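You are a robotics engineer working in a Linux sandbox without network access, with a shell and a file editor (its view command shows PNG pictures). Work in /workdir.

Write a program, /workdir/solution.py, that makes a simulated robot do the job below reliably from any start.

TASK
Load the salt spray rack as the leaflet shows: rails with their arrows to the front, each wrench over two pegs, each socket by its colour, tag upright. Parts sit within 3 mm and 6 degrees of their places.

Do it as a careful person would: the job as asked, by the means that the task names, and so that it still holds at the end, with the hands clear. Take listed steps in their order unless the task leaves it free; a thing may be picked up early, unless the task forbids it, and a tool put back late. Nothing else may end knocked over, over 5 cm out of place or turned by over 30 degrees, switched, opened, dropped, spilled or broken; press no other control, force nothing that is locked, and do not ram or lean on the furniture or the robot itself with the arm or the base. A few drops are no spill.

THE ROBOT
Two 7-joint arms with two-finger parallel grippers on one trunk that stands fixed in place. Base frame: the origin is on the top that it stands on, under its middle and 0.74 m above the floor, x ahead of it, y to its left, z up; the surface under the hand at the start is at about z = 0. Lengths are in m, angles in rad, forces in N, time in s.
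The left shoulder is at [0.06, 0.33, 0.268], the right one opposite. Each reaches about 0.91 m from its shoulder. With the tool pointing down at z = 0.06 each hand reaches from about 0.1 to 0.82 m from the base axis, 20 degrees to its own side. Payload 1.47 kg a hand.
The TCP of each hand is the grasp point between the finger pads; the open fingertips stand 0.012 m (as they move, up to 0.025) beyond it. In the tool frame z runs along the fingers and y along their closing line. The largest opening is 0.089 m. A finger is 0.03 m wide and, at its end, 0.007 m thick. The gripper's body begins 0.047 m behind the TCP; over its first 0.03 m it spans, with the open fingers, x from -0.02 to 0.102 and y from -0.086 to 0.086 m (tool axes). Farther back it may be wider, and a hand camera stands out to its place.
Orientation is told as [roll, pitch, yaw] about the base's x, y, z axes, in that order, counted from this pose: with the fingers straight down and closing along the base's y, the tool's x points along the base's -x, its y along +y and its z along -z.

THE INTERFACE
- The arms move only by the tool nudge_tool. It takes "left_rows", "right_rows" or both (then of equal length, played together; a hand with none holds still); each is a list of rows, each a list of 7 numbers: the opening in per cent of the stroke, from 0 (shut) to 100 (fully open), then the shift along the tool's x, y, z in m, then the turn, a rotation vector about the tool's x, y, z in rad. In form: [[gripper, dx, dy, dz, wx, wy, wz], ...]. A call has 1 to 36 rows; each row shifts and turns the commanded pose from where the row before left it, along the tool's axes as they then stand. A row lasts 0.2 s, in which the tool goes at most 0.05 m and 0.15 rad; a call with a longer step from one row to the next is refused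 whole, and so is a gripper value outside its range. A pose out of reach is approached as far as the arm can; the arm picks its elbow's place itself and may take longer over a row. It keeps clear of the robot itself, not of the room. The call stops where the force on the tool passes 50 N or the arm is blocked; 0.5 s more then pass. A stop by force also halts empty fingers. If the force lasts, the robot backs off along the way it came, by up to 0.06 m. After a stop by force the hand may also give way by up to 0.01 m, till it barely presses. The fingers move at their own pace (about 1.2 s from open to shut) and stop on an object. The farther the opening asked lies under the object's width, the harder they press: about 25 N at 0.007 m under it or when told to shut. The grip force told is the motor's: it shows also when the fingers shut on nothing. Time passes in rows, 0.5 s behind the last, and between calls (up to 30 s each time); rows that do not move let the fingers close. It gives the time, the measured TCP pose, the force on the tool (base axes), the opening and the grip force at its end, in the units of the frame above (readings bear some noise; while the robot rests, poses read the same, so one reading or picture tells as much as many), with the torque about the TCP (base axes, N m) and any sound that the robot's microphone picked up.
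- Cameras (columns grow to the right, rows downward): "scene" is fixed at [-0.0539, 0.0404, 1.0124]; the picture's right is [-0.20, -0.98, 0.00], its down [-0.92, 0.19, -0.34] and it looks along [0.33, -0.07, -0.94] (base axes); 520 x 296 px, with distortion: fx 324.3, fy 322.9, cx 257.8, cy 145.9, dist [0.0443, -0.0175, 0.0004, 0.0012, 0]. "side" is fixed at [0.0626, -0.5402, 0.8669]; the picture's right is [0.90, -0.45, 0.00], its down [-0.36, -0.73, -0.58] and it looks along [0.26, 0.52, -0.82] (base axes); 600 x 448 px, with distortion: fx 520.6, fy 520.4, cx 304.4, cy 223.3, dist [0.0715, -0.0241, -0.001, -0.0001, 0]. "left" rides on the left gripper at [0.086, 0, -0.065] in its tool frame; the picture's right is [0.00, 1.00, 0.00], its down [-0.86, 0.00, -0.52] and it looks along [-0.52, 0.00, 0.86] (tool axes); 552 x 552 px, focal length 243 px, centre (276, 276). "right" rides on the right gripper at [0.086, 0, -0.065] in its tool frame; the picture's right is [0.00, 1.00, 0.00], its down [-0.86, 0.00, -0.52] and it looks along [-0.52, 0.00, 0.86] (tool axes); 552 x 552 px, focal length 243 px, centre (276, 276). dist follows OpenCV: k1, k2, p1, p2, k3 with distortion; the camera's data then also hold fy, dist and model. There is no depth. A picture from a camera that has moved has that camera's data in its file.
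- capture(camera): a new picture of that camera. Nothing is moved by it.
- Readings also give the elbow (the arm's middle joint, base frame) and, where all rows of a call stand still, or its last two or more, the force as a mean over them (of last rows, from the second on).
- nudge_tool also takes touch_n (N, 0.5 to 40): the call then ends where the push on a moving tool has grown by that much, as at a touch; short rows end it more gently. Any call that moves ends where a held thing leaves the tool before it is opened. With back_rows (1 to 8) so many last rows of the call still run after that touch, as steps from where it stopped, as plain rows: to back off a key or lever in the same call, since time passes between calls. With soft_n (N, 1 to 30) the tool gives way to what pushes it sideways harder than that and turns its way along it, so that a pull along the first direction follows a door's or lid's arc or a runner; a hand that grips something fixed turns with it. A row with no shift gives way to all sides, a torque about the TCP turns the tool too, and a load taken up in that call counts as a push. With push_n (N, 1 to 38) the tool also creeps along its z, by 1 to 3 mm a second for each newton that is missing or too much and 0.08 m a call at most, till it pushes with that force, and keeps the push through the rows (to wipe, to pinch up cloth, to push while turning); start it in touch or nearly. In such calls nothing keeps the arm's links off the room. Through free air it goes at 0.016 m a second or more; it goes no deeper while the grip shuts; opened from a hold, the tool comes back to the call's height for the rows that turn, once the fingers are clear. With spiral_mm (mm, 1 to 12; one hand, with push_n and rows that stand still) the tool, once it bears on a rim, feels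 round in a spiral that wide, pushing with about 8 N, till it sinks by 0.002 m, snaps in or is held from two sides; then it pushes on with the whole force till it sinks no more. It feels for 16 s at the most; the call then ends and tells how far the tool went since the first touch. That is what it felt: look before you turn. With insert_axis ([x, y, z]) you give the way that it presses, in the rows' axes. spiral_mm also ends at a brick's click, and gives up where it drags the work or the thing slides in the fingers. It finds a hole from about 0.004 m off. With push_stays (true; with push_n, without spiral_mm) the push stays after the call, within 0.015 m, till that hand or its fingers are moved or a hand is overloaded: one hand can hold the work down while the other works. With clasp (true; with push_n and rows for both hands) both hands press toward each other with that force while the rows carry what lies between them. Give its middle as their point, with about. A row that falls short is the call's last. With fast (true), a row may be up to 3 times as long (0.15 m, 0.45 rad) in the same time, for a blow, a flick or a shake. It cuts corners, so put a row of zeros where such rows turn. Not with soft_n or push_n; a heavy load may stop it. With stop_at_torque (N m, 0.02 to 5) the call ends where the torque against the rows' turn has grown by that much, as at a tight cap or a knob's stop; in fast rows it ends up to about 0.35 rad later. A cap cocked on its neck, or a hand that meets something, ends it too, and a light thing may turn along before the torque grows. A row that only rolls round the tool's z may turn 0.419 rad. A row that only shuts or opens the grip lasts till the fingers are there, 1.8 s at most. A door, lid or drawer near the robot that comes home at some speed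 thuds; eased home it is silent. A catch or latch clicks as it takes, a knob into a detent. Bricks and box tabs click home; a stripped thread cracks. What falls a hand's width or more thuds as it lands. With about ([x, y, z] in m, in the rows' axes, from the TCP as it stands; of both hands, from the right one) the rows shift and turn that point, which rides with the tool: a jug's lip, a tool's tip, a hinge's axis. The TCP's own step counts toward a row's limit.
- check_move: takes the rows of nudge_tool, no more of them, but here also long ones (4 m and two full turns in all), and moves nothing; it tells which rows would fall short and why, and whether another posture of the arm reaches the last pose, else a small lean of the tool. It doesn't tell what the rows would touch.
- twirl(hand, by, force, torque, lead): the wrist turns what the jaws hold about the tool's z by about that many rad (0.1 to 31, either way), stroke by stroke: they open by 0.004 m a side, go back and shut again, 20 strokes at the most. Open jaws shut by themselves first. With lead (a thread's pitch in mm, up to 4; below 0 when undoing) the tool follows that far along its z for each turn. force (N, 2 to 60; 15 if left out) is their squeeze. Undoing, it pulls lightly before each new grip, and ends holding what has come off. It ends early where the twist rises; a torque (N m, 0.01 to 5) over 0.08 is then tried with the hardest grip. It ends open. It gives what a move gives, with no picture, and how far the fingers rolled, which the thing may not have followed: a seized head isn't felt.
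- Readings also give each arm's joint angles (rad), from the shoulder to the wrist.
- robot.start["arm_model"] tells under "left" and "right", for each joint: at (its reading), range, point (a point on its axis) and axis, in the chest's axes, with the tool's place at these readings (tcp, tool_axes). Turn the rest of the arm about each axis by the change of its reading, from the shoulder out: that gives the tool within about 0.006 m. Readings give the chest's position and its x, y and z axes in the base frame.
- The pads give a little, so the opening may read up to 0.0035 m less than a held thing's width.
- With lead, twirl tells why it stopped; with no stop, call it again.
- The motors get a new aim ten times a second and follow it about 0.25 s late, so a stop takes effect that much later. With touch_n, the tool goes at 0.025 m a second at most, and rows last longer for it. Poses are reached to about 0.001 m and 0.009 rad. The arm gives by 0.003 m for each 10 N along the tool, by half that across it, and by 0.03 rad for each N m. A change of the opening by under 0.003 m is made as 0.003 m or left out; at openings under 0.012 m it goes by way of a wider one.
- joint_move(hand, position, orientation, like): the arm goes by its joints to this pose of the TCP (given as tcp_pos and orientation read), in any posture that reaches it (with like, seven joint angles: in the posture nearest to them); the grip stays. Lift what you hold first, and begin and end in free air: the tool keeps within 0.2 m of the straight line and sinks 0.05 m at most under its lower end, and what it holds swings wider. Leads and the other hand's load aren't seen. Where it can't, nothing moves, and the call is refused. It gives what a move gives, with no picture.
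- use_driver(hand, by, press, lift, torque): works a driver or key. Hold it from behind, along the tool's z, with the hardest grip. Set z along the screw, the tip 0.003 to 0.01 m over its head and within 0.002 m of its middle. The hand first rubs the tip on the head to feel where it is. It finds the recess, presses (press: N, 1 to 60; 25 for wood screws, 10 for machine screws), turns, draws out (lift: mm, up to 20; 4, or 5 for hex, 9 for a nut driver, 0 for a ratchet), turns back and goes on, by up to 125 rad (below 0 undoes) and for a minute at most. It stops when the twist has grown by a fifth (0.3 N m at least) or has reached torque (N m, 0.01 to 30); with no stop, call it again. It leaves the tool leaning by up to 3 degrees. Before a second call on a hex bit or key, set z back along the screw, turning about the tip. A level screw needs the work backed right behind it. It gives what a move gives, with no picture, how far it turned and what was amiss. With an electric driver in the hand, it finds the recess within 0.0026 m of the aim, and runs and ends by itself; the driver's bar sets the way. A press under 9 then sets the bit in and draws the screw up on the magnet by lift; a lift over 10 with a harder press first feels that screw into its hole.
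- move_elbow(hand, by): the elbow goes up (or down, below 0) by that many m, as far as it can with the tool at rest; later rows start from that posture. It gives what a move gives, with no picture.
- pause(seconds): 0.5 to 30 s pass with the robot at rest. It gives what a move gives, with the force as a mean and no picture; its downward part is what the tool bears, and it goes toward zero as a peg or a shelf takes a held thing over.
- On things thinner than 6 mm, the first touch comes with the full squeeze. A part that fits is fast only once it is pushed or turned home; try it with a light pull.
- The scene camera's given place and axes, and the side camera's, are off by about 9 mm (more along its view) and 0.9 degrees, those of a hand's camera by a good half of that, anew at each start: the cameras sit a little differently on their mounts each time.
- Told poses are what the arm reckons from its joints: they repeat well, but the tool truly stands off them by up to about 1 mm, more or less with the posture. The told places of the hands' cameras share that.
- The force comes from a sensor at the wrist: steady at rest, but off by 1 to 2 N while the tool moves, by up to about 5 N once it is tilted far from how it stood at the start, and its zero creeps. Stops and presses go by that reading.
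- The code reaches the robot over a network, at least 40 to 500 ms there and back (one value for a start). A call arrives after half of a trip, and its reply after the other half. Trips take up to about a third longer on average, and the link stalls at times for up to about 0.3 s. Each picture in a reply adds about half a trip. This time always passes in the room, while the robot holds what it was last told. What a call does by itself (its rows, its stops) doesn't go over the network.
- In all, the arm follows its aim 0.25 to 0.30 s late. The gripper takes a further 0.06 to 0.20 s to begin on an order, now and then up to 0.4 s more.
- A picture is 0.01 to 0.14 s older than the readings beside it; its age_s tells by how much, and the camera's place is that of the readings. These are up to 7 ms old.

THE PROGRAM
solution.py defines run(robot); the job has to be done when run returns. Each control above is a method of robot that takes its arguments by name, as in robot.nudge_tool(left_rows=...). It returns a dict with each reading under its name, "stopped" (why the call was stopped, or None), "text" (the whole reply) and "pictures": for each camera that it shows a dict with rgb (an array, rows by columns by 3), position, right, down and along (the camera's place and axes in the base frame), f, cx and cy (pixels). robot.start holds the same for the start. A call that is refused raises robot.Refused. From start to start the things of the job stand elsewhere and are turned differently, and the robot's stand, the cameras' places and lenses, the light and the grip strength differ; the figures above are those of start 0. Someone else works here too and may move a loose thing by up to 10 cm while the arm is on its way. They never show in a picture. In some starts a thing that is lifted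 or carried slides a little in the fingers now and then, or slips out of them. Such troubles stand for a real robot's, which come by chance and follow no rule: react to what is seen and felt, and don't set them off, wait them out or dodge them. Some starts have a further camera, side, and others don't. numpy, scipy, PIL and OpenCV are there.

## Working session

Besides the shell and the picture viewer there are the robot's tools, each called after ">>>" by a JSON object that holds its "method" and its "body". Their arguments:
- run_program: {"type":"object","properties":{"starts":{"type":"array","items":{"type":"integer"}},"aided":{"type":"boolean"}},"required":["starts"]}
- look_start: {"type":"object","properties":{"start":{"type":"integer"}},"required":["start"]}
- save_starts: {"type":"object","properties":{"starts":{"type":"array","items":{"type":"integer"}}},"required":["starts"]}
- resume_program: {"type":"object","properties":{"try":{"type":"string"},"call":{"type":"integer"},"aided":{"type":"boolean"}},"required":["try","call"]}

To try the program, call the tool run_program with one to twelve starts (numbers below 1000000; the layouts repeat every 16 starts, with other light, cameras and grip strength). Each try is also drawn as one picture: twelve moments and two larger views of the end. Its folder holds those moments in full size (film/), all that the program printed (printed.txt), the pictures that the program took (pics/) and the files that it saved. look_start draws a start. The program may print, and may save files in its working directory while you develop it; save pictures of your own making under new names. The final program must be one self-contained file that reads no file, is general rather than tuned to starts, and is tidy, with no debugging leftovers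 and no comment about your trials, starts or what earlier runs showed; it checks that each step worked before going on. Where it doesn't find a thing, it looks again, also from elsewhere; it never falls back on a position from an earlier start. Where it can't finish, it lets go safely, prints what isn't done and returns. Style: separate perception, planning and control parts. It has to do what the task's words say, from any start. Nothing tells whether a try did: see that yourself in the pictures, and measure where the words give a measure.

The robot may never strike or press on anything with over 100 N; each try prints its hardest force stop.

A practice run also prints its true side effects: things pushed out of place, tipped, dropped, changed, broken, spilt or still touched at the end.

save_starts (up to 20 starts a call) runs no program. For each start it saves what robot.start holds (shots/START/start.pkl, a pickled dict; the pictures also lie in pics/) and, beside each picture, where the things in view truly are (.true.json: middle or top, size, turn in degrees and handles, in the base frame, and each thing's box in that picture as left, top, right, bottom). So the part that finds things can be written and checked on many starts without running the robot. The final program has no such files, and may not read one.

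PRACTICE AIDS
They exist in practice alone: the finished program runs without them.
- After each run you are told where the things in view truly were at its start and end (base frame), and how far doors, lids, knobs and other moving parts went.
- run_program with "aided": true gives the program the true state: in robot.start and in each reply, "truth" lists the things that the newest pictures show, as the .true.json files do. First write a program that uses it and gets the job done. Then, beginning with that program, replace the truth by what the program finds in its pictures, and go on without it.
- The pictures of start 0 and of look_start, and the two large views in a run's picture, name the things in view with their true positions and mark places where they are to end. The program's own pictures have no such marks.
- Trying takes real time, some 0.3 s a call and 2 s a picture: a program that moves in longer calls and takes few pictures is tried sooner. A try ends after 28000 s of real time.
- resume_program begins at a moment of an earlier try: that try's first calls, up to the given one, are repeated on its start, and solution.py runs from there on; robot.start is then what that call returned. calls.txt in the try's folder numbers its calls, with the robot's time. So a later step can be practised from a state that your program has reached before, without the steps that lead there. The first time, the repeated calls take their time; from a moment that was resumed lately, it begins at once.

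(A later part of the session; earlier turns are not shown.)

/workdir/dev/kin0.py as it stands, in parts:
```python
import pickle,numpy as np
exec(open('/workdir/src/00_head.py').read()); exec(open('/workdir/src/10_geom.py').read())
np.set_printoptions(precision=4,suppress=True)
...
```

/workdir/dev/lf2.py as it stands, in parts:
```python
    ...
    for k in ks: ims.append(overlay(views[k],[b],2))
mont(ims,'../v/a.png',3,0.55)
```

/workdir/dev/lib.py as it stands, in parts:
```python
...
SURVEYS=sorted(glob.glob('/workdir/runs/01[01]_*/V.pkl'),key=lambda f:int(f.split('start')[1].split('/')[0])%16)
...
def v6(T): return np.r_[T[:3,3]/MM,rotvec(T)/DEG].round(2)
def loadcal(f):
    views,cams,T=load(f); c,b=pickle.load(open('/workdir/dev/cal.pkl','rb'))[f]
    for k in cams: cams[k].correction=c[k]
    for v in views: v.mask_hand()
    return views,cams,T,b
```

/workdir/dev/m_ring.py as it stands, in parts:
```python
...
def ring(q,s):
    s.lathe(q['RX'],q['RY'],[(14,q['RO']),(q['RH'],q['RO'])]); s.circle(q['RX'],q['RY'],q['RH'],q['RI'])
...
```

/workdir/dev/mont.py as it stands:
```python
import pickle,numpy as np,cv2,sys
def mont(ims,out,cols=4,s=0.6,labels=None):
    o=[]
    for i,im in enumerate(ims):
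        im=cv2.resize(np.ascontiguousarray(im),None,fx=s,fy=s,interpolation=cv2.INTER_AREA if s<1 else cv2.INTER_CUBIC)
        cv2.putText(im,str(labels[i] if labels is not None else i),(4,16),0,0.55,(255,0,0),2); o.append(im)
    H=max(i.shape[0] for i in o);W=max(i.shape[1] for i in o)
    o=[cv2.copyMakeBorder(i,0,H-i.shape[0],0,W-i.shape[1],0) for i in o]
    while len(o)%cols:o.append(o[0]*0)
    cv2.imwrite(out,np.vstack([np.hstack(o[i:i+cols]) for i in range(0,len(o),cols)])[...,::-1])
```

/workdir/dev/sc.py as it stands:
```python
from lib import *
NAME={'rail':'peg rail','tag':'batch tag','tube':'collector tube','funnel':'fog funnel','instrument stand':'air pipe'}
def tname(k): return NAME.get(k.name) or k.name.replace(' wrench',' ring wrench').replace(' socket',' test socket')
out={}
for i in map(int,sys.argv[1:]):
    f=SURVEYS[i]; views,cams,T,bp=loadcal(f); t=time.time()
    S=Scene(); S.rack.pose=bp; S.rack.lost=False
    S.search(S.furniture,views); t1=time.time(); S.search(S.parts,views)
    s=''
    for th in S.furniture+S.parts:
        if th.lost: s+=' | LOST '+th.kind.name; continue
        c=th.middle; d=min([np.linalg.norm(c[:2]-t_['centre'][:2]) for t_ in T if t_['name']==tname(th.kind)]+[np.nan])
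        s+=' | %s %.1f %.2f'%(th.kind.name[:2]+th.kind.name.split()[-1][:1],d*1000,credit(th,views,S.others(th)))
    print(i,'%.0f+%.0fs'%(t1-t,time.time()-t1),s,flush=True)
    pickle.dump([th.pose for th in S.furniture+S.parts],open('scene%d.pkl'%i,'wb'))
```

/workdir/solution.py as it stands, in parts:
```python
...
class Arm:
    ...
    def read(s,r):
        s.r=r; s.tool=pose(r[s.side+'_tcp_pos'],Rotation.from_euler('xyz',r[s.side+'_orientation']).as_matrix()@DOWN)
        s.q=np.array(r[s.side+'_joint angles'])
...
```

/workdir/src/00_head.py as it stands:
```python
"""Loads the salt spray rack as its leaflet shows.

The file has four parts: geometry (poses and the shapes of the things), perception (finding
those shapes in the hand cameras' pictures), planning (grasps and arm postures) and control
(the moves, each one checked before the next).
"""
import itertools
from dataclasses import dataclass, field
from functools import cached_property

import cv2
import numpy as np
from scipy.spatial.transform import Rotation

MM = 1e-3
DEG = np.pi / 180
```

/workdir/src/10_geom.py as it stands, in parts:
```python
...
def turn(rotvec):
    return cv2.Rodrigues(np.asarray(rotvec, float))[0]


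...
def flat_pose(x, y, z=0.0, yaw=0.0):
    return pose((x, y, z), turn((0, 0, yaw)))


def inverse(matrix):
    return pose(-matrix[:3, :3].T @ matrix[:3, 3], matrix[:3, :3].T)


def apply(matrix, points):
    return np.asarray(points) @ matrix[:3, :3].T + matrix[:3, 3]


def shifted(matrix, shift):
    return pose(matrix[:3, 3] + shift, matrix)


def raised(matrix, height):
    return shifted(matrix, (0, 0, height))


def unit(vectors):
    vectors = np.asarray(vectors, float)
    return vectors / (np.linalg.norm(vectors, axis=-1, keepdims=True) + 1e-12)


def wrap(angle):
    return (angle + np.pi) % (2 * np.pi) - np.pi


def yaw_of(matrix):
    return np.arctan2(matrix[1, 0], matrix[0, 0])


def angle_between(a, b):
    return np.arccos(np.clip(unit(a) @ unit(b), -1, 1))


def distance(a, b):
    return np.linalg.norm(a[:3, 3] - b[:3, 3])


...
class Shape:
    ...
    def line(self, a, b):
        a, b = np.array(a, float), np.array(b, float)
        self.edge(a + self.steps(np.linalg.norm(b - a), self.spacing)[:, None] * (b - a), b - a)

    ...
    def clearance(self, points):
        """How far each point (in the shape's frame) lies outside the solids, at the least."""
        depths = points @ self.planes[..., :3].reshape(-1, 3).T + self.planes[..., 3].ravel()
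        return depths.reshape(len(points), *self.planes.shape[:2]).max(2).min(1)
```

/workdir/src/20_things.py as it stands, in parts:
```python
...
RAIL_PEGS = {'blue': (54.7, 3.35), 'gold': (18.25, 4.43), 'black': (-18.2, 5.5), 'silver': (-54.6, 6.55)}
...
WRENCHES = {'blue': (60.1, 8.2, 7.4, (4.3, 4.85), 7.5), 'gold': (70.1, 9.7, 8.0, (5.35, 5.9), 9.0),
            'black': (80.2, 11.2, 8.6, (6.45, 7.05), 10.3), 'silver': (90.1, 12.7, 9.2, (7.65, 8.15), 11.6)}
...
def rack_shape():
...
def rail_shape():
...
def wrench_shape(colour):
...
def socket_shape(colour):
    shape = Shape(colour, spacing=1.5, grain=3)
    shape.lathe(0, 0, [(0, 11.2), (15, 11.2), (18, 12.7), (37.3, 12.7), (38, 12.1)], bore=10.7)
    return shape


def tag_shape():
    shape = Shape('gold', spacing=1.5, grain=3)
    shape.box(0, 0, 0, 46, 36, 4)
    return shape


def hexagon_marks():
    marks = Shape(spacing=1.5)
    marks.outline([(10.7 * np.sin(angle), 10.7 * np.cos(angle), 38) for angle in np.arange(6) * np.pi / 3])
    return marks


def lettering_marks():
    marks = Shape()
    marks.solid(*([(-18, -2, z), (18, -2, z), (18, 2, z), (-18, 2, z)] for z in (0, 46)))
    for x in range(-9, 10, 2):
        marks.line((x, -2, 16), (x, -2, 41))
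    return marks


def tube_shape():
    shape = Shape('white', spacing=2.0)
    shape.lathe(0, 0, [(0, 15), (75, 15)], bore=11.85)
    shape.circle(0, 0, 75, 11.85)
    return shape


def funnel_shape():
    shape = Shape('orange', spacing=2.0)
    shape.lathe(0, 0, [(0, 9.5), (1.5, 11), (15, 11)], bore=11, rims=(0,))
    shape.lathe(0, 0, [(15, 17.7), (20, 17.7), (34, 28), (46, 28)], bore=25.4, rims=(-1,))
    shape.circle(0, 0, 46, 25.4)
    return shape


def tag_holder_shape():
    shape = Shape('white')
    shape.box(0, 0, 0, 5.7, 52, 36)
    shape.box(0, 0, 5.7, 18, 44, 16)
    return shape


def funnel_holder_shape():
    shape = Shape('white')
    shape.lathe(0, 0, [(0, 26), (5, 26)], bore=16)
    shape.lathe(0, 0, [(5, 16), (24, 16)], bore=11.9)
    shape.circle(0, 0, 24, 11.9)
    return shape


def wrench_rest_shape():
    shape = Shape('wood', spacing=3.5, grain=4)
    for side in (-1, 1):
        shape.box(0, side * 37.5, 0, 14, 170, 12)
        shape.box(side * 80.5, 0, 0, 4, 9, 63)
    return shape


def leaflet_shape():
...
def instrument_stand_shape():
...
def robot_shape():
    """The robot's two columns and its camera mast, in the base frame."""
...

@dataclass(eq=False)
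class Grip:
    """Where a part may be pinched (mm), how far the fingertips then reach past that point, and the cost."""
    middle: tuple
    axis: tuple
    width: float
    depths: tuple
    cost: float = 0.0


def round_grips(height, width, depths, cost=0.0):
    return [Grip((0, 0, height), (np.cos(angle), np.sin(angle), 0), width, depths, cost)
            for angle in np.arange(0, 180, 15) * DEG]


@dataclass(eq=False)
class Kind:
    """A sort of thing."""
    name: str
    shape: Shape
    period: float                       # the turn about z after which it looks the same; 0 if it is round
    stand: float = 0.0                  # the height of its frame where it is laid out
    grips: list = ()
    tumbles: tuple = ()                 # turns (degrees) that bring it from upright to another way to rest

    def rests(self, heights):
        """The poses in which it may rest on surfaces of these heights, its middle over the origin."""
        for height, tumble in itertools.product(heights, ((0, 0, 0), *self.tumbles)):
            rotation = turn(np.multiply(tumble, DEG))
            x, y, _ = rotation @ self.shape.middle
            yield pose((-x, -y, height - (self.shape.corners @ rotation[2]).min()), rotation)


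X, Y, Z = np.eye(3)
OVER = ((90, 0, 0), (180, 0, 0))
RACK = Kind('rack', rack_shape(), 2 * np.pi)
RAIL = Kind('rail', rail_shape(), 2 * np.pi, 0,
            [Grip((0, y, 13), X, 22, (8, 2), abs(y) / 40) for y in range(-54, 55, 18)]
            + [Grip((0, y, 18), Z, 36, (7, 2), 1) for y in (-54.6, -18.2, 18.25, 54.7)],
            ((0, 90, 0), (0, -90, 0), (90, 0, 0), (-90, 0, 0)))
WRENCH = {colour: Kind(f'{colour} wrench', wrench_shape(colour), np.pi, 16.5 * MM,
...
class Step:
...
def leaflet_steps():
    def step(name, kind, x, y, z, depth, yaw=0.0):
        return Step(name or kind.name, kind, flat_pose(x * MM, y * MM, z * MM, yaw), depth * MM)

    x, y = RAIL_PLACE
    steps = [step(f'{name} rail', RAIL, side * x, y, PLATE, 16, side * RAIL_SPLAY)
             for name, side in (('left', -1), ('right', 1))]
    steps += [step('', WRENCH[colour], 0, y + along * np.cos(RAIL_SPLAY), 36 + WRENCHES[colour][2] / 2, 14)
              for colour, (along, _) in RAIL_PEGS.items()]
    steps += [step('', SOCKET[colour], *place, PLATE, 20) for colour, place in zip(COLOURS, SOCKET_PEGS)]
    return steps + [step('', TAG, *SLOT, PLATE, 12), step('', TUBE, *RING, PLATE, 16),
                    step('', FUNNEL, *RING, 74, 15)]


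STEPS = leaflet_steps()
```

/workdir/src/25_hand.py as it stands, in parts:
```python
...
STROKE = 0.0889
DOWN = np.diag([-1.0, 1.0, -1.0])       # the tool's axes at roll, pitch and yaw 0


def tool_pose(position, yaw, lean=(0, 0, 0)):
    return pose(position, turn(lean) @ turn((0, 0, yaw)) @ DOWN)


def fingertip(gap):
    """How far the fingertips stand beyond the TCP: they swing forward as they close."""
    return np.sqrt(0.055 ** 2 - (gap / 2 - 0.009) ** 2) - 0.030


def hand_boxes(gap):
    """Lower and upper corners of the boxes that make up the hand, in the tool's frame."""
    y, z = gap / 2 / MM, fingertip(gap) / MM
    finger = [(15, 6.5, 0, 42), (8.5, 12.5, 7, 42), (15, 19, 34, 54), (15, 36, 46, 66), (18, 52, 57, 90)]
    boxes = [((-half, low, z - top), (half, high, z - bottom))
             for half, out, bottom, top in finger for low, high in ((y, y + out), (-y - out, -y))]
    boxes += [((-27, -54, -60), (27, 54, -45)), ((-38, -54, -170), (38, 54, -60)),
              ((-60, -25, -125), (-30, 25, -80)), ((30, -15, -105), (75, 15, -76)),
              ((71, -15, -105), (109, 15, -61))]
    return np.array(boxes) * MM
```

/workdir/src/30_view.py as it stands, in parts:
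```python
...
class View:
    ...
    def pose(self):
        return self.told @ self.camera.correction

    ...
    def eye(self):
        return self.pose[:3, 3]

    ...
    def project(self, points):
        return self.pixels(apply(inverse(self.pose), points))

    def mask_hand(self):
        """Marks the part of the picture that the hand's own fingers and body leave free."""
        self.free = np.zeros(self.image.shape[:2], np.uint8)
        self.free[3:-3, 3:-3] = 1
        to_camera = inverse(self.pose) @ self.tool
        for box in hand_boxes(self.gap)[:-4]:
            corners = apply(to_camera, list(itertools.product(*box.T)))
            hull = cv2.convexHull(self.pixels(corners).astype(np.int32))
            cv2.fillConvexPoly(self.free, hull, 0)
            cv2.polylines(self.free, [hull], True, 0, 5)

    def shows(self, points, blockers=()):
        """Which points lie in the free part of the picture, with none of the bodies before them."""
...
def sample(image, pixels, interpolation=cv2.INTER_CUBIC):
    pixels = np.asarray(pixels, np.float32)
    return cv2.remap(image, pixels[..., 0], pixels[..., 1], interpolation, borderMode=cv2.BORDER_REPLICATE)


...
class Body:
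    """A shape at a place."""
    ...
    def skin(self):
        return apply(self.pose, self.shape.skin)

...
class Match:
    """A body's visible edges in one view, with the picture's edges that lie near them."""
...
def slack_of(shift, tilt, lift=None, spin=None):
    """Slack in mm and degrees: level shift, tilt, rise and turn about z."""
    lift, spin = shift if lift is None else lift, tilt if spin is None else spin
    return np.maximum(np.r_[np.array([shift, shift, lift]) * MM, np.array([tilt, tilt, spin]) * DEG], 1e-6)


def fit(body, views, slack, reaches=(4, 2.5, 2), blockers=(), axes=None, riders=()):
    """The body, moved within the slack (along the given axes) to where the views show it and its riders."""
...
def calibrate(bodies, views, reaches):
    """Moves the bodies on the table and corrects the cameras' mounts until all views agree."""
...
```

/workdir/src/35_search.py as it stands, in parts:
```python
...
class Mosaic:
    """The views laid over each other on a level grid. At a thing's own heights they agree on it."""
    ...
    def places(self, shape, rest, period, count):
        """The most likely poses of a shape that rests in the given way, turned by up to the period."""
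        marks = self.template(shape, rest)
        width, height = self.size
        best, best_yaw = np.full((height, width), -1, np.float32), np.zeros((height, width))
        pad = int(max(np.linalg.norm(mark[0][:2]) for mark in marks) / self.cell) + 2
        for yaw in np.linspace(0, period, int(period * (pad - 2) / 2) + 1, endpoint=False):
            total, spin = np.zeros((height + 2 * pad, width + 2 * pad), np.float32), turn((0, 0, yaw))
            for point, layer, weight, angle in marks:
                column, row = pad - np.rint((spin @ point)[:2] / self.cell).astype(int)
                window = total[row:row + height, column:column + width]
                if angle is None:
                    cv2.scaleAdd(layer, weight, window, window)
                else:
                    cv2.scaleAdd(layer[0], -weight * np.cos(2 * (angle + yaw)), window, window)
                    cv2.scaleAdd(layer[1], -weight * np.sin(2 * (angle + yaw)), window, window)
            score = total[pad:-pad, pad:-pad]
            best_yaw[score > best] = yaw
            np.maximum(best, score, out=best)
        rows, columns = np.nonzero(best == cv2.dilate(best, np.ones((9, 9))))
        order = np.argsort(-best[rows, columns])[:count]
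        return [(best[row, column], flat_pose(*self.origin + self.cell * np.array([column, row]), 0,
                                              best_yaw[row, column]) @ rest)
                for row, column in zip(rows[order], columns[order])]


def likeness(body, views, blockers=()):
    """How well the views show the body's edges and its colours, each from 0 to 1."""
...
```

View /workdir/v/a.png

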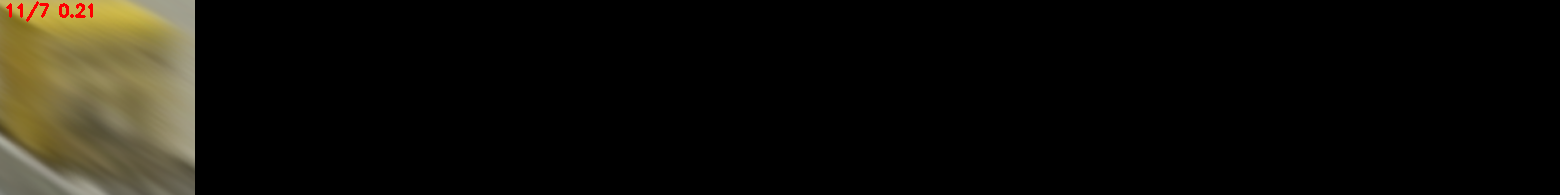

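```bash
cd /workdir; python3 - <<'E'
s=open('src/20_things.py').read()
i=s.index('def lettering_marks'); j=s.index('def tube_shape')
s=s[:i]+s[j:]
i=s.index('@dataclass(eq=False)\nclass Kind'); j=s.index('@dataclass(eq=False)\nclass Step')
s=s[:i]+'''@dataclass(eq=False)
class Kind:
    """A sort of thing."""
    name: str
    shape: Shape
    period: float = 2 * np.pi           # the turn about z after which it fits as before; 0 if it is round
    stand: float = 0.0                  # the height of its frame where it is laid out
    grips: list = ()
    tumbles: tuple = ()                 # turns (degrees) that bring it from upright to another way to rest
    marks: Shape = None                 # fine edges that tell its turn, which the leaflet shows too
    marks_period: float = None

    @property
    def turns(self):
        """The turns about z at which it fits its place."""
        return np.arange(0, 2 * np.pi - 1e-6, self.period or 15 * DEG)

    def rests(self, heights):
        """The poses in which it may rest on surfaces of these heights, its middle over the origin."""
        for height, tumble in itertools.product(heights, ((0, 0, 0), *self.tumbles)):
            rotation = turn(np.multiply(tumble, DEG))
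            x, y, _ = rotation @ self.shape.middle
            yield pose((-x, -y, height - (self.shape.corners @ rotation[2]).min()), rotation)


def wrench_kind(colour):
    shape = wrench_shape(colour)
    grips = [Grip((x, 0, 0), Y, WRENCHES[colour][4], (8, 2.2), abs(x) / 10) for x in (0, -15, 15)]
    return Kind(f'{colour} wrench', shape, np.pi, 16.5 * MM, grips, marks=shape, marks_period=2 * np.pi)


def socket_kind(colour):
    return Kind(f'{colour} socket', socket_shape(colour), 0, grips=round_grips(27, 25.4, (9, 3)), tumbles=OVER,
                marks=hexagon_marks(), marks_period=np.pi / 3)


OVER = ((90, 0, 0), (180, 0, 0))
RACK = Kind('rack', rack_shape())
RAIL = Kind('rail', rail_shape(), tumbles=((0, 90, 0), (0, -90, 0), (90, 0, 0), (-90, 0, 0)),
            grips=[Grip((0, y, 13), X, 22, (8, 2), abs(y) / 40) for y in range(-54, 55, 18)]
            + [Grip((0, y, 18), Z, 36, (7, 2), 1) for y, _ in RAIL_PEGS.values()])
TAG = Kind('tag', tag_shape(), np.pi, 6 * MM, tumbles=((90, 0, 0), (0, 90, 0)),
           grips=[Grip((0, 0, 34), Y, 4, (12, 4)), Grip((0, 0, 34), X, 36, (12, 4, 0.5), 1.5)])
TUBE = Kind('tube', tube_shape(), 0, tumbles=OVER, grips=round_grips(58, 30, (12, 4)) + round_grips(40, 30, (8,), 1))
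FUNNEL = Kind('funnel', funnel_shape(), 0, tumbles=((62.4, 0, 0), (180, 0, 0)), grips=round_grips(40, 56, (10, 4)))
TAG_HOLDER = Kind('tag holder', tag_holder_shape(), np.pi)
FURNITURE = [Kind('leaflet', leaflet_shape()), Kind('instrument stand', instrument_stand_shape()),
             Kind('funnel holder', funnel_holder_shape(), 0), Kind('wrench rest', wrench_rest_shape(), np.pi)]


'''+s[j:]
s=s.replace("WRENCH[colour], 0","wrench_kind(colour), 0").replace("SOCKET[colour], *place","socket_kind(colour), *place")
open('src/20_things.py','w').write(s)
s=open('src/00_head.py').read()
s=s.replace("from functools import cached_property","from functools import cache, cached_property").replace("DEG = np.pi / 180\n","DEG = np.pi / 180\nX, Y, Z = np.eye(3)\n")
open('src/00_head.py','w').write(s)
s=open('src/35_search.py').read()
s=s.replace("np.linspace(0, period, int(period * (pad - 2) / 2) + 1, endpoint=False)","np.linspace(0, period, int(period * max(pad / 2, 7)) + 1, endpoint=False)")
open('src/35_search.py','w').write(s)
s=open('src/25_hand.py').read()
s=s.replace('''def hand_boxes(gap):
    """Lower and upper corners of the boxes that make up the hand, in the tool's frame."""''','''def finger_boxes(gap):
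    """Lower and upper corners of the boxes that make up the fingers, in the tool's frame."""''')
i=s.index("    boxes += [((-27")
s=s[:i]+'''    return np.array(boxes) * MM


def hand_boxes(gap):
    return np.vstack([finger_boxes(gap), PALM, BACK_OF_HAND])
'''
s=s.replace('''roll, pitch and yaw 0
''','''roll, pitch and yaw 0
PALM = np.array([((-27, -54, -60), (27, 54, -45))]) * MM
BACK_OF_HAND = np.array([((-38, -54, -170), (38, 54, -60)), ((-60, -25, -125), (-30, 25, -80)),
                         ((30, -15, -105), (75, 15, -76)), ((71, -15, -105), (109, 15, -61)),
                         ((-48, -48, -290), (48, 48, -170))]) * MM
''')
open('src/25_hand.py','w').write(s)
s=open('src/30_view.py').read()
s=s.replace("for box in hand_boxes(self.gap)[:-4]:","for box in (*finger_boxes(self.gap), *PALM):")
open('src/30_view.py','w').write(s)
E
cat > src/40_scene.py <<'E'


# ======================================================================================
# Perception 3: the scene
# ======================================================================================

TABLE = np.array([(-0.12, -0.68), (0.8, 0.65)])
ROBOT = Body(robot_shape(), pose())
NOWHERE = pose((0, 0, -10))
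FOUND, GONE = 0.36, 0.24                # the credit that shows a thing to be at a place, or not to be there
RESTING, SEATED, FALLEN = slack_of(4, 0.3, 0.4, 5), slack_of(1.5, 2, 0.5, 2), slack_of(4, 6, 3, 6)
WIDE, NEAR = (10, 6, 4, 2.5, 2), (4, 2.5, 2)


def credit(body, views, blockers=()):
    edges, colours = likeness(body, views, blockers)
    return edges * min(1, colours / 0.6)


def overlap(a, b):
    """Whether two bodies take up the same room."""
    if np.linalg.norm(a.middle - b.middle) > a.shape.radius + b.shape.radius:
        return False
    return any(np.mean(one.shape.clearance(apply(inverse(one.pose), other.skin[::5])) < 0.5 * MM) > 0.4
               for one, other in ((a, b), (b, a)))


def around(point, reach):
    return np.clip([point[:2] - reach, point[:2] + reach], *TABLE)


class Thing(Body):
    """A loose thing where it was last seen. It is lost until found, and once that place shows empty."""

    def __init__(self, kind):
        super().__init__(kind.shape, raised(NOWHERE, kind.stand))
        self.kind, self.lost, self.slack = kind, True, RESTING
        self.mates = []                 # the things that go along with it

    def mates_at(self, place):
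        return [Body(mate.shape, place @ inverse(self.pose) @ mate.pose) for mate in self.mates]

    def move(self, place):
        for mate, body in zip(self.mates, self.mates_at(place)):
            mate.pose = body.pose
        self.pose, self.lost = place, False

    def match(self, place, views, slack, reaches, blockers, axes=None):
        """The credit and the pose of its best fit to the views near that place."""
        body = fit(Body(self.shape, place), views, slack, reaches, blockers, axes, self.mates_at(place))
        return credit(body, views, [*blockers, *self.mates_at(body.pose)]), body.pose

    def read_marks(self, views, blockers):
        """Settles its turn about z, where only its marks tell it."""
        def support(place):
            matches = [Match(Body(self.kind.marks, place), view, 2, blockers) for view in views]
            return sum(match.support() for match in matches if match.size)

        if self.kind.marks and self.pose[2, 2] > 0.9:
            yaws = np.arange(0, self.kind.marks_period - 1e-6, self.kind.period or 2 * DEG)
            self.pose = max((self.pose @ flat_pose(0, 0, 0, yaw) for yaw in yaws), key=support)


class Scene:
    def __init__(self):
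        self.rack, self.tag_holder = Thing(RACK), Thing(TAG_HOLDER)
        self.parts = [Thing(step.kind) for step in STEPS]
        self.furniture = [Thing(kind) for kind in FURNITURE]
        self.of_kind(TAG)[0].mates = [self.tag_holder]

    def of_kind(self, kind):
        return [part for part in self.parts if part.kind is kind]

    def others(self, *left_out):
        things = (self.rack, self.tag_holder, *self.furniture, *self.parts)
        return [ROBOT, *(thing for thing in things if thing.pose[2, 3] > -1 and thing not in left_out)]

    def find_rack(self, views):
        """Finds the rack before the cameras are calibrated, and calibrates them roughly on it."""
        for _, place in Mosaic(views, TABLE, 6 * MM).places(RACK.shape, pose(), RACK.period, 2):
            body = Body(RACK.shape, place)
            calibrate([body], views, (16, 12, 8, 5, 3))
            if credit(body, views) > FOUND:
                return self.rack.move(body.pose)
            for view in views:
                view.camera.correction = pose()

    def search(self, things, views, area=TABLE, fallen=False):
        """Searches the area for lost things: as they are laid out or, if fallen, resting in any way."""
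        known = self.others(*things, *(mate for thing in things for mate in thing.mates))
        known = [body for body in known if body is ROBOT or body is self.tag_holder or not body.lost]
        mosaics = {cell: Mosaic(views, area, cell) for cell in (2.5 * MM, 6 * MM)}
        finds = []
        for kind, thing in {thing.kind: thing for thing in things}.items():
            mosaic = mosaics[6 * MM if kind.shape.radius > 0.11 else 2.5 * MM]
            ways = [(flat_pose(0, 0, kind.stand), kind.period, RESTING)]
            if fallen and kind.grips:
                ways += [(rest, kind.period if rest[2, 2] ** 2 > 0.99 else 2 * np.pi, FALLEN)
                         for rest in kind.rests((0, 14 * MM, 42 * MM))]
            places = [(score, place, slack) for rest, period, slack in ways
                      for score, place in mosaic.places(kind.shape, rest, period, 8)]
            for _, place, slack in sorted(places, key=lambda entry: -entry[0])[:18]:
                if likeness(Body(kind.shape, place), views, known)[1] > 0.2:
                    finds.append((*thing.match(place, views, slack, (7, 4, 2.5), known), kind, slack))
        for score, place, kind, slack in sorted(finds, key=lambda entry: -entry[0]):
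            thing = next((thing for thing in things if thing.lost and thing.kind is kind), None)
            if thing and score > FOUND and not any(overlap(Body(kind.shape, place), other) for other in known):
                thing.move(place)
                thing.slack = slack
                thing.read_marks(views, known)
                known.append(thing)

    def check(self, thing, views, slack=None, least=FOUND):
        """Refines a thing's pose from views that show it, or finds that it is lost."""
        blockers = self.others(thing, *thing.mates)
        for reaches in (NEAR, WIDE):
            score, place = thing.match(thing.pose, views, thing.slack if slack is None else slack, reaches, blockers)
            if score > (0.5 if reaches is NEAR else least):
                return thing.move(place)
        thing.lost = True

    def review(self, part, view):
        """Checks a part, and the loose ones around it that the view shows well. Some may have been moved."""
        self.check(part, [view])
        for other in self.parts:
            if other is not part and not other.lost and other not in self.rack.mates:
                blockers = self.others(other, *other.mates)
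                if view.shows(other.skin[::4], blockers).mean() > 0.8 and credit(other, [view], blockers) < GONE:
                    self.check(other, [view], least=GONE)

    def goal(self, step):
        """Where a step's part belongs. The funnel goes by the tube, which has some play in its ring."""
        goal = self.rack.pose @ step.place
        if step.kind is FUNNEL:
            tube = self.of_kind(TUBE)[0]
            goal[:2, 3] = apply(tube.pose, (0, 0, 68 * MM))[:2]
        return goal

    def sits(self, part, step):
        """Whether the part is in the step's place, well within the 3 mm and 6 degrees allowed."""
        if part.lost or part.kind is not step.kind:
            return False
        error = inverse(self.rack.pose @ step.place) @ part.pose
        twist = part.kind.period and np.abs(wrap(yaw_of(error) - part.kind.turns)).min()
        return (np.linalg.norm(apply(error, part.shape.middle) - part.shape.middle) < 2.7 * MM
                and max(twist, angle_between(error[:3, 2], Z)) < 5 * DEG)

    def steps_left(self):
        """The steps that are not done. The parts of the others now go along with the rack."""
        self.rack.mates = [part for part in self.parts if any(self.sits(part, step) for step in STEPS)]
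        return [step for step in STEPS if not any(self.sits(part, step) for part in self.rack.mates)]
E
cat > src/50_plan.py <<'E'


# ======================================================================================
# Planning: arm postures, grasps and routes
# ======================================================================================

HOVER = 0.08                            # the hand looks from this far over a grasp, and arrives there
FAR = 0.04                              # more room than this is of no account


class Reach:
    """What one arm can do. Its twist is the roll of the wrist: 0 with the camera on the far side."""

    def __init__(self, side):
        self.sign = 1 if side == 'left' else -1
        self.shoulder = np.array([0.06, 0.33 * self.sign, 0.268])
        self.barred = []                # poses that the robot has told to be beyond it

    def polar(self, point):
        x, y = point[:2] - self.shoulder[:2]
        return np.hypot(x, y), np.arctan2(y, x)

    def point(self, radius, azimuth, height):
        return np.array([*self.shoulder[:2] + radius * np.array([np.cos(azimuth), np.sin(azimuth)]), height])

    def posture(self, tool):
        """The wrist's azimuth, its twist, and the tool's lean in the axes of its yaw."""
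        lean = unit(np.cross(-Z, tool[:3, 2])) * angle_between(-Z, tool[:3, 2])
        yaw = yaw_of(turn(-lean) @ tool[:3, :3] @ DOWN)
        _, azimuth = self.polar(apply(tool, (0, 0, -0.247)))
        return azimuth, wrap(yaw - azimuth - np.pi), turn((0, 0, -yaw)) @ lean

    def tool(self, position, azimuth, twist, lean=(0, 0, 0)):
        yaw = azimuth + np.pi + twist
        return tool_pose(position, yaw, turn((0, 0, yaw)) @ lean)

    def strain(self, tool):
        """The cost of the posture at that pose, which grows toward the arm's limits."""
        azimuth, twist, _ = self.posture(tool)
        outward = np.array([np.cos(azimuth), np.sin(azimuth), 0])
        wrist = apply(tool, (0, 0, -0.247)) - 0.076 * unit(outward - (outward @ tool[:3, 2]) * tool[:3, 2])
        span = np.linalg.norm(wrist - self.shoulder)
        margins = np.array([(span - 0.165) / 0.05, (0.632 - span) / 0.04, (2.85 - abs(twist)) / 0.6,
                            (2.3 - abs(azimuth)) / 0.3, ((wrist - self.shoulder) @ outward - 0.09) / 0.05])
        if margins.min() < 0 or any(distance(tool, other) < 0.02 and angle_of(inverse(tool) @ other) < 0.2
                                    for other in self.barred):
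            return np.inf
        return 0.05 * abs(twist) + 2 * (np.clip(1 - margins, 0, 1) ** 2).sum()

    def arc(self, a, b):
        """Poses on the way from a to b: round the shoulder, and twisting within the wrist's range."""
        ends = [np.hstack([*self.polar(tool[:3, 3]), tool[2, 3], *self.posture(tool)]) for tool in (a, b)]
        radius, azimuth, height, wrist_azimuth, twist, *lean = ends[1] - ends[0]
        length = np.linalg.norm([radius, azimuth * max(ends[0][0], ends[1][0]), height])
        count = int(max(length / 0.042, np.hypot(wrist_azimuth + twist, np.linalg.norm(lean)) / 0.135)) + 1
        return [self.tool(self.point(*mix[:3]), mix[3], mix[4], mix[5:]) for mix in np.linspace(*ends, count + 1)[1:]]


def room(cloud, frame, boxes):
    """The least distance from the boxes, set in a frame, to the cloud's points."""
    local = apply(inverse(frame), cloud)
    local = local[((local > boxes.min((0, 1)) - FAR) & (local < boxes.max((0, 1)) + FAR)).all(1)]
    outside = np.maximum(np.maximum(boxes[:, 0] - local[:, None], local[:, None] - boxes[:, 1]), 0)
    return np.sqrt((outside ** 2).sum(2).min(initial=FAR ** 2))


def lowest(frame, boxes):
    return frame[2, 3] + (boxes * frame[2, :3]).min(1).sum(1).min()


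@dataclass(eq=False)
class Grasp:
    tool: np.ndarray                    # in the part's frame
    width: float
    gap: float                          # the opening with which the fingers come and go
    cost: float


@cache
def grasps_of(kind):
    grasps = []
    for grip, sign, pitch in itertools.product(kind.grips, (1, -1), np.arange(0, 360, 15) * DEG):
        y, width = sign * np.array(grip.axis, float), grip.width * MM
        z = turn(y * pitch) @ (X if y[2] else -Z)
        for rank, depth in enumerate(grip.depths):
            tool = pose(np.multiply(grip.middle, MM) + z * (depth * MM - fingertip(width)), np.c_[np.cross(y, z), y, z])
            if room(kind.shape.skin, tool, hand_boxes(width + 6 * MM)) > 2 * MM:
                grasps += [Grasp(tool, width, max(width + spare * MM, 13 * MM), grip.cost + 0.8 * rank + cost)
                           for spare, cost in ((13, 0), (6.5, 0.8))]
    return grasps


@dataclass(eq=False)
class Move:
    """A part picked up and put down by one arm."""
    reach: Reach
    part: Thing
    grasp: Grasp
    goal: np.ndarray
    cost: float
    final: bool = True                  # or is it only set down, to be taken anew?

    @property
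    def pick(self):
        return self.part.pose @ self.grasp.tool

    @property
    def place(self):
        return self.goal @ self.grasp.tool


class Planner:
    """Plans for the scene as it stands, but for the part that is to be moved."""

    def __init__(self, scene, part=None):
        self.part, self.rack = part, scene.rack
        self.cloud = np.vstack([body.skin for body in scene.others(part)])
        self.costs = {}

    def cost(self, reach, tool, grasp):
        """The cost of coming down to that pose with the fingers open, and of closing them there."""
        key = (reach.sign, grasp.gap, *(tool[:3].ravel() * 4000 + 0.37).astype(int))
        if key not in self.costs:
            cost = reach.strain(tool) + reach.strain(raised(tool, HOVER))
            boxes = np.vstack([hand_boxes(grasp.gap), finger_boxes(grasp.width)[:2]])
            for height, wanted in ((0, 9 * MM), (HOVER / 2, 15 * MM), (HOVER, 20 * MM)):
                if cost < np.inf:
                    spare = min(room(self.cloud, raised(tool, height), boxes), lowest(tool, boxes) + height)
                    cost += 5 * max(0, 1 - spare / wanted) ** 2 if spare > 1.1 * MM else np.inf
            self.costs[key] = cost
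        return self.costs[key]

    def best_move(self, start, goals, hands):
        """The cheapest move from a start to one of the (pose, cost) goals, by one of the (reach, pose, cost) hands."""
        def leaning(tool):
            return 3 * angle_between(tool[:3, 2], -Z) ** 2 + 10 * tool[2, 1] ** 2 if tool[2, 2] < -0.45 else np.inf

        best, limit = None, np.inf
        grasps = [(grasp.cost + leaning(start @ grasp.tool), grasp) for grasp in grasps_of(self.part.kind)]
        for (own, grasp), (reach, now, extra) in itertools.product(sorted(grasps, key=lambda pair: pair[0]), hands):
            if own + extra >= limit:
                continue
            pick = start @ grasp.tool
            so_far = own + extra + self.cost(reach, pick, grasp) + 0.25 * angle_of(inverse(now) @ pick) ** 0.5
            for goal, cost in goals if so_far < limit else ():
                place = goal @ grasp.tool
                cost += so_far + leaning(place) + 0.1 * angle_of(inverse(pick) @ place)
                if cost < limit and (cost := cost + self.cost(reach, place, grasp)) < limit:
                    best, limit = Move(reach, self.part, grasp, goal, cost), cost
        return best

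    def free_spots(self, count):
        """Places on the table, near the rack and the robot, with much room around them."""
        spots = np.array(list(itertools.product(np.arange(0.15, 0.5, 0.025), np.arange(-0.35, 0.5, 0.025))))
        spare = KDTree(self.cloud[:, :2]).query(spots)[0] - self.part.shape.radius
        worth = np.minimum(spare, 0.06) - 0.06 * np.linalg.norm(spots - self.rack.pose[:2, 3], axis=1)
        chosen = []
        for index in np.argsort(-worth):
            if spare[index] > 0.015 and all(np.linalg.norm(spots[index] - other) > 0.15 for other in chosen):
                chosen.append(spots[index])
        return chosen[:count]

    def plan(self, goal, hands):
        """The part's move to its goal or, if there is none, to a spot from where it can be taken on."""
        kind = self.part.kind
        goals = [(goal @ flat_pose(0, 0, 0, yaw), 0.7 * bool(kind.marks and np.cos(2 * np.pi * yaw / kind.marks_period) < 0.99))
                 for yaw in kind.turns]
        if move := self.best_move(self.part.pose, goals, hands):
            return move
        stops = [flat_pose(*spot, 0, yaw) @ rest for spot in self.free_spots(3) for rest in kind.rests([0])
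                 for yaw in np.arange(8) * np.pi / 4]
        for _ in range(2):
            goals = [(stop, onward.cost) for stop in stops if (onward := self.best_move(stop, goals, hands))]
            if move := self.best_move(self.part.pose, goals, hands):
                move.final = False
                return move

    def route(self, reach, start, end, gap, held=None):
        """Poses from start to end that keep the hand, and the part that it holds, well clear of things."""
        def cost_of(tool):
            spare = room(self.cloud, tool, hand_boxes(gap))
            if held is not None:
                corners = self.part.shape.corners
                spare = min(spare, room(self.cloud, tool @ held, np.array([(corners.min(0), corners.max(0))])))
            return min(0.02 * reach.strain(tool), 10) + 0.02 + (1 - spare / FAR) ** 2 + 30 * (spare < 5 * MM)

        best, limit = None, np.inf
        for height, detour in itertools.product((0, 0.14, 0.17, 0.21, 0.26, 0.32), (False, True)):
            stations = [raised(tool, max(0, height - tool[2, 3])) for tool in (start, end)]
            if detour:
                azimuth = np.mean([reach.polar(tool[:3, 3])[1] for tool in stations])
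                middle = reach.point(0.33, azimuth, max(tool[2, 3] for tool in stations))
                stations[1:1] = [reach.tool(middle, azimuth, *reach.posture(tool)[1:]) for tool in stations]
            path = [stations[0], *(tool for a, b in zip(stations, stations[1:]) for tool in reach.arc(a, b))]
            cost = 3 * height + detour
            for tool in path:
                cost += cost_of(tool) if cost < limit else 0
            if cost < limit:
                best, limit = [*path, end], cost
        return best

    def vantage(self, reach, spot, height, twist):
        """A pose from where the hand's camera looks down on the spot, as near to the wish as is safe."""
        radius, azimuth = reach.polar(spot)
        for rise, back in itertools.product((0, 0.05, 0.1, 0.16), (0, 0.05, 0.1, -0.05)):
            tool = reach.tool(reach.point(np.clip(radius, 0.29, 0.6) - back, azimuth, height + rise), azimuth, twist)
            tool = shifted(tool, -0.035 * tool[:3, 0])
            if reach.strain(tool) < 2.5 and room(self.cloud, tool, hand_boxes(STROKE)) > 0.03:
                return tool
E
python3 - <<'E'
s=open('/workdir/src/10_geom.py').read()
s=s.replace('''def distance(a, b):''','''def angle_of(matrix):
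    return np.arccos(np.clip((np.trace(matrix[:3, :3]) - 1) / 2, -1, 1))


def distance(a, b):''')
open('/workdir/src/10_geom.py','w').write(s)
s=open('/workdir/src/00_head.py').read()
s=s.replace("from scipy.spatial.transform","from scipy.spatial import KDTree\nfrom scipy.spatial.transform")
open('/workdir/src/00_head.py','w').write(s)
E
cd dev; sed -i 's/pickle.dump(\[th.pose for th in S.furniture+S.parts\]/pickle.dump([th.pose for th in [S.rack,S.tag_holder]+S.furniture+S.parts]/' sc.py
export OMP_NUM_THREADS=1 OPENBLAS_NUM_THREADS=1; (python3 sc.py 0 1 2 3 4 5 6 7 > o1.txt &  python3 sc.py 8 9 10 11 12 13 14 > o2.txt; wait); cat o1.txt o2.txt
```

```text
0 14+28s  | lel 3.4 0.54 | ins 0.8 0.73 | fuh 0.3 0.82 | wrr 1.3 0.72 | rar 0.5 0.72 | rar 0.6 0.69 | blw 1.1 0.70 | gow 0.7 0.70 | blw 0.8 0.69 | siw 0.8 0.66 | sis 0.3 0.58 | bls 0.6 0.70 | gos 0.3 0.70 | bls 0.5 0.70 | tat 0.6 0.60 | tut 0.7 0.62 | fuf 0.7 0.69
1 14+27s  | lel 3.5 0.52 | ins 1.1 0.66 | fuh 0.7 0.86 | wrr 1.1 0.72 | rar 1.0 0.80 | rar 0.9 0.75 | blw 0.6 0.70 | gow 0.6 0.68 | blw 1.2 0.67 | siw 1.0 0.69 | sis 0.7 0.53 | bls 0.5 0.77 | gos 1.1 0.71 | bls 0.5 0.71 | tat 1.1 0.65 | tut 0.7 0.76 | fuf 0.9 0.74
2 11+33s  | lel 2.6 0.55 | ins 0.5 0.67 | fuh 0.1 0.82 | wrr 1.2 0.67 | rar 0.5 0.75 | rar 0.4 0.73 | blw 1.1 0.71 | gow 1.3 0.67 | blw 1.1 0.67 | siw 1.2 0.60 | sis 0.5 0.59 | bls 0.7 0.74 | gos 0.5 0.70 | bls 0.1 0.70 | tat 0.9 0.62 | tut 0.7 0.66 | fuf 0.7 0.68
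3 11+33s  | LOST leaflet | ins 0.8 0.69 | fuh 1.2 0.82 | wrr 0.4 0.71 | rar 0.8 0.75 | rar 1.3 0.75 | blw 1.3 0.66 | gow 1.1 0.65 | blw 1.0 0.63 | siw 1.2 0.59 | sis 0.6 0.47 | bls 1.1 0.72 | gos 1.0 0.70 | bls 0.8 0.66 | tat 1.2 0.64 | tut 0.6 0.65 | fuf 1.3 0.67
4 11+26s  | lel 10.9 0.48 | ins 0.9 0.73 | fuh 0.4 0.85 | wrr 0.4 0.73 | rar 0.8 0.75 | rar 0.8 0.74 | blw 0.5 0.73 | gow 1.1 0.69 | blw 0.7 0.68 | siw 1.4 0.67 | sis 0.2 0.61 | bls 1.0 0.71 | gos 0.7 0.69 | bls 0.3 0.71 | tat 0.7 0.64 | tut 0.6 0.70 | fuf 0.9 0.74
5 7+32s  | lel nan 0.67 | ins 0.8 0.73 | fuh 0.4 0.89 | wrr 0.2 0.76 | rar 0.2 0.81 | rar 0.3 0.80 | blw 0.7 0.77 | gow 0.3 0.75 | blw 0.2 0.77 | siw 0.3 0.71 | sis 0.4 0.60 | bls 0.8 0.82 | gos 0.3 0.75 | bls 0.5 0.73 | tat 0.7 0.68 | tut 0.2 0.77 | fuf 0.4 0.79
6 8+26s  | lel 4.8 0.48 | ins 0.7 0.70 | fuh nan 0.87 | wrr 0.6 0.72 | rar 1.1 0.79 | rar 0.8 0.78 | blw 1.1 0.74 | gow 0.9 0.75 | blw 0.6 0.72 | siw 0.9 0.67 | sis 0.7 0.67 | bls 1.2 0.80 | gos 1.1 0.78 | bls 0.9 0.78 | tat 0.8 0.69 | tut 0.4 0.75 | fuf 0.3 0.80
7 6+21s  | lel 1.6 0.56 | ins 0.5 0.72 | fuh 0.9 0.81 | wrr 0.2 0.67 | rar 0.9 0.69 | rar 1.3 0.62 | blw 0.5 0.66 | gow 0.5 0.70 | blw 0.4 0.63 | siw 0.4 0.62 | sis 0.5 0.53 | bls 1.0 0.65 | gos 0.8 0.68 | bls 0.8 0.69 | tat 0.4 0.60 | tut 2.0 0.64 | fuf 1.4 0.67
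8 13+31s  | lel 8.4 0.40 | ins 1.3 0.73 | fuh 1.6 0.83 | wrr 0.8 0.67 | rar 1.5 0.72 | rar 1.9 0.70 | blw 1.0 0.64 | gow 1.9 0.66 | blw 1.1 0.63 | siw 1.2 0.61 | sis 1.0 0.56 | bls 2.0 0.73 | gos 1.5 0.72 | bls 1.7 0.71 | tat 2.1 0.66 | tut 1.3 0.64 | fuf 1.6 0.74
9 12+27s  | lel 1.4 0.61 | ins 1.0 0.75 | fuh 0.5 0.85 | wrr 0.3 0.70 | rar 0.9 0.79 | rar 0.5 0.79 | blw 0.4 0.75 | gow 0.7 0.72 | blw 0.9 0.74 | siw 0.8 0.68 | sis 0.0 0.64 | bls 0.5 0.79 | gos 0.3 0.74 | bls 0.4 0.76 | tat 0.4 0.68 | tut 0.7 0.73 | fuf 0.3 0.79
10 9+31s  | lel 6.0 0.51 | ins 0.6 0.69 | fuh 0.5 0.86 | wrr 0.7 0.69 | rar 0.2 0.75 | rar 0.4 0.71 | blw 0.2 0.71 | gow 0.8 0.68 | blw 0.5 0.68 | siw 0.8 0.65 | sis 1.5 0.59 | bls 1.0 0.79 | gos 0.9 0.70 | bls 0.7 0.73 | tat 0.4 0.62 | tut 0.8 0.71 | fuf 1.5 0.70
11 12+35s  | LOST leaflet | ins 0.5 0.72 | fuh 0.7 0.80 | wrr 0.9 0.70 | rar 0.8 0.71 | rar 1.0 0.71 | blw 0.6 0.73 | gow 0.9 0.69 | blw 0.4 0.70 | siw 0.7 0.64 | sis 0.6 0.58 | bls 1.0 0.69 | gos 0.9 0.71 | bls 0.9 0.68 | tat 0.8 0.64 | tut 0.8 0.63 | fuf 0.8 0.71
12 9+26s  | lel 0.8 0.54 | ins 1.0 0.62 | fuh 0.3 0.84 | wrr 1.1 0.66 | rar 0.4 0.79 | rar 0.9 0.74 | blw 1.1 0.67 | gow 0.6 0.67 | blw 1.1 0.63 | siw 1.4 0.56 | sis 0.7 0.59 | bls 0.7 0.73 | gos 0.7 0.72 | bls 0.5 0.70 | tat 0.1 0.66 | tut 0.4 0.72 | fuf 0.5 0.71
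13 10+30s  | lel 6.1 0.48 | ins 2.0 0.74 | fuh nan 0.80 | wrr 0.4 0.74 | rar 1.4 0.79 | rar 0.8 0.76 | blw 1.1 0.74 | gow 0.9 0.73 | blw 0.8 0.72 | siw 0.6 0.66 | sis 0.6 0.64 | bls 1.1 0.78 | gos 0.4 0.72 | bls 1.0 0.73 | tat 1.2 0.66 | tut 1.2 0.74 | fuf 0.4 0.80
14 8+27s  | lel 2.9 0.54 | ins 0.7 0.73 | fuh nan 0.86 | wrr 1.1 0.72 | rar 0.1 0.81 | rar 0.3 0.77 | blw 0.2 0.75 | gow 0.6 0.74 | blw 0.3 0.71 | siw 0.9 0.66 | sis 0.7 0.59 | bls 0.3 0.78 | gos 0.2 0.73 | bls 0.5 0.75 | tat 0.1 0.68 | tut 0.4 0.76 | fuf 1.0 0.72
```

```bash
cd /workdir/dev; cat > q.py <<'E'
from lib import *
K=FURNITURE[0]
for i in (3,11,4,8,7,13):
    views,cams,T,bp=loadcal(SURVEYS[i]); t=[t for t in T if t['name']=='leaflet'][0]
    P=flat_pose(*t['centre'][:2],0,t['yaw']*DEG)@flat_pose(0,-0.096,0); print(i,likeness(fit(Body(K.shape,P),views,RESTING),views))
    M=Mosaic(views,TABLE,0.006)
    for s,p in M.places(K.shape,pose(),2*np.pi,4):
        b=fit(Body(K.shape,p),views,RESTING,(17,11,7,4,2.5)); print('   %.2f'%s,v6(inverse(P)@p)[[0,1,5]],v6(inverse(P)@b.pose)[[0,1,5]],np.round(likeness(b,views),2))
E
python3 q.py
```

```text
3 (np.float64(0.6013332155238059), np.float32(0.85376835))
   0.61 [   3.   104.  -179.4] [  -0.33  106.64 -178.25] [0.3  0.89]
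   0.59 [ -3.  -28.   -0.6] [-2.17 -7.   -0.33] [0.54 0.77]
   0.48 [-105.    164.    154.37] [-122.23  156.05  161.8 ] [0.21 0.79]
   0.47 [-171.    182.    161.52] [-171.86  182.27  164.14] [0.08 0.  ]
11 (np.float64(0.6462973143000366), np.float32(0.7970014))
   0.48 [  -2.33   20.03 -166.1 ] [   3.96   14.04 -168.46] [0.16 0.39]
   0.46 [  10.3    55.81 -175.64] [   0.18   49.25 -171.64] [0.17 0.73]
   0.45 [ -86.63    3.5  -175.64] [ -85.53    0.86 -176.47] [0.25 0.27]
   0.44 [  58.43 -281.08    3.17] [  52.19 -279.66    1.12] [0.29 0.41]
4 (np.float64(0.5692073710034392), np.float32(0.8094869))
   0.60 [-2.  -9.  -0.6] [ 0.71 -2.8   0.37] [0.54 0.81]
   0.44 [ -26.    105.   -153.18] [ -24.06  101.79 -155.03] [0.23 0.35]
   0.43 [-134.     99.   -172.25] [-133.82  109.34 -171.25] [0.18 0.64]
   0.43 [-296.   255.  -179.4] [-320.24  248.18 -177.11] [0.34 0.  ]
8 (np.float64(0.6368035262737325), np.float32(0.80811447))
   0.52 [  -5.49   82.18 -174.25] [  -9.54   82.27 -173.33] [0.18 0.61]
   0.52 [ 9.36 -8.39 -0.21] [-0.91 -2.74  0.32] [0.62 0.8 ]
   0.51 [ 13.76 117.53 173.83] [  6.73 111.15 176.31] [0.28 0.78]
   0.49 [  3.44 165.92 178.6 ] [  1.85 176.41 177.3 ] [0.34 0.  ]
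7 (np.float64(0.6303623188613413), np.float32(0.8077424))
   0.53 [  6.26  81.65 179.98] [  -0.94   89.14 -176.67] [0.21 1.  ]
   0.47 [  -2.87   22.05 -175.25] [   4.07   11.41 -177.46] [0.26 0.36]
   0.46 [-4.44 -7.91 -1.21] [-1.09 -0.56  0.2 ] [0.61 0.81]
   0.43 [-154.24   -0.06 -175.25] [-147.01   -1.55 -175.38] [0.17 0.25]
13 (np.float64(0.606170709288956), np.float32(0.7896244))
   0.53 [-4.59 -6.9  -2.6 ] [ 1.15 -1.5   0.33] [0.6  0.79]
   0.51 [  5.8  118.81 171.44] [  1.41 117.89 173.15] [0.17 0.84]
   0.46 [ 55.86 177.1  152.37] [ 59.46 172.15 151.02] [0.13 0.92]
   0.46 [ -1.87  71.05 176.21] [ -3.38  72.87 175.14] [0.16 0.57]
```

```bash
cd /workdir/dev; cat > q.py <<'E'
from lib import *
K=FURNITURE[0]; ims=[]
for i in (3,14):
    views,cams,T,bp=loadcal(SURVEYS[i]); t=[t for t in T if t['name']=='leaflet'][0]
    P=flat_pose(*t['centre'][:2],0,t['yaw']*DEG)@flat_pose(0,-0.096,0); P=fit(Body(K.shape,P),views,RESTING).pose
    u=unit((0,186,262)); a,b=np.meshgrid(np.arange(-220,220,.5),np.arange(330,-10,-.5))
    g=apply(P,(a[...,None]*X+b[...,None]*u+(0,0,2))*MM)
    im=sample(views[0].rgb,views[0].project(g)).copy()
    for x in range(-200,201,50): cv2.putText(im,str(x),(int((x+220)*2)-10,675),0,.4,(255,0,0)); cv2.line(im,(int((x+220)*2),655),(int((x+220)*2),665),(255,0,0))
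    for y in range(0,330,50): cv2.putText(im,str(y),(0,int((330-y)*2)),0,.4,(255,0,0)); cv2.line(im,(0,int((330-y)*2)),(25,int((330-y)*2)),(255,0,0))
    ims.append(im)
mont(ims,'../v/a.png',2,1)
E
python3 q.py
```

```text
(no output)
```

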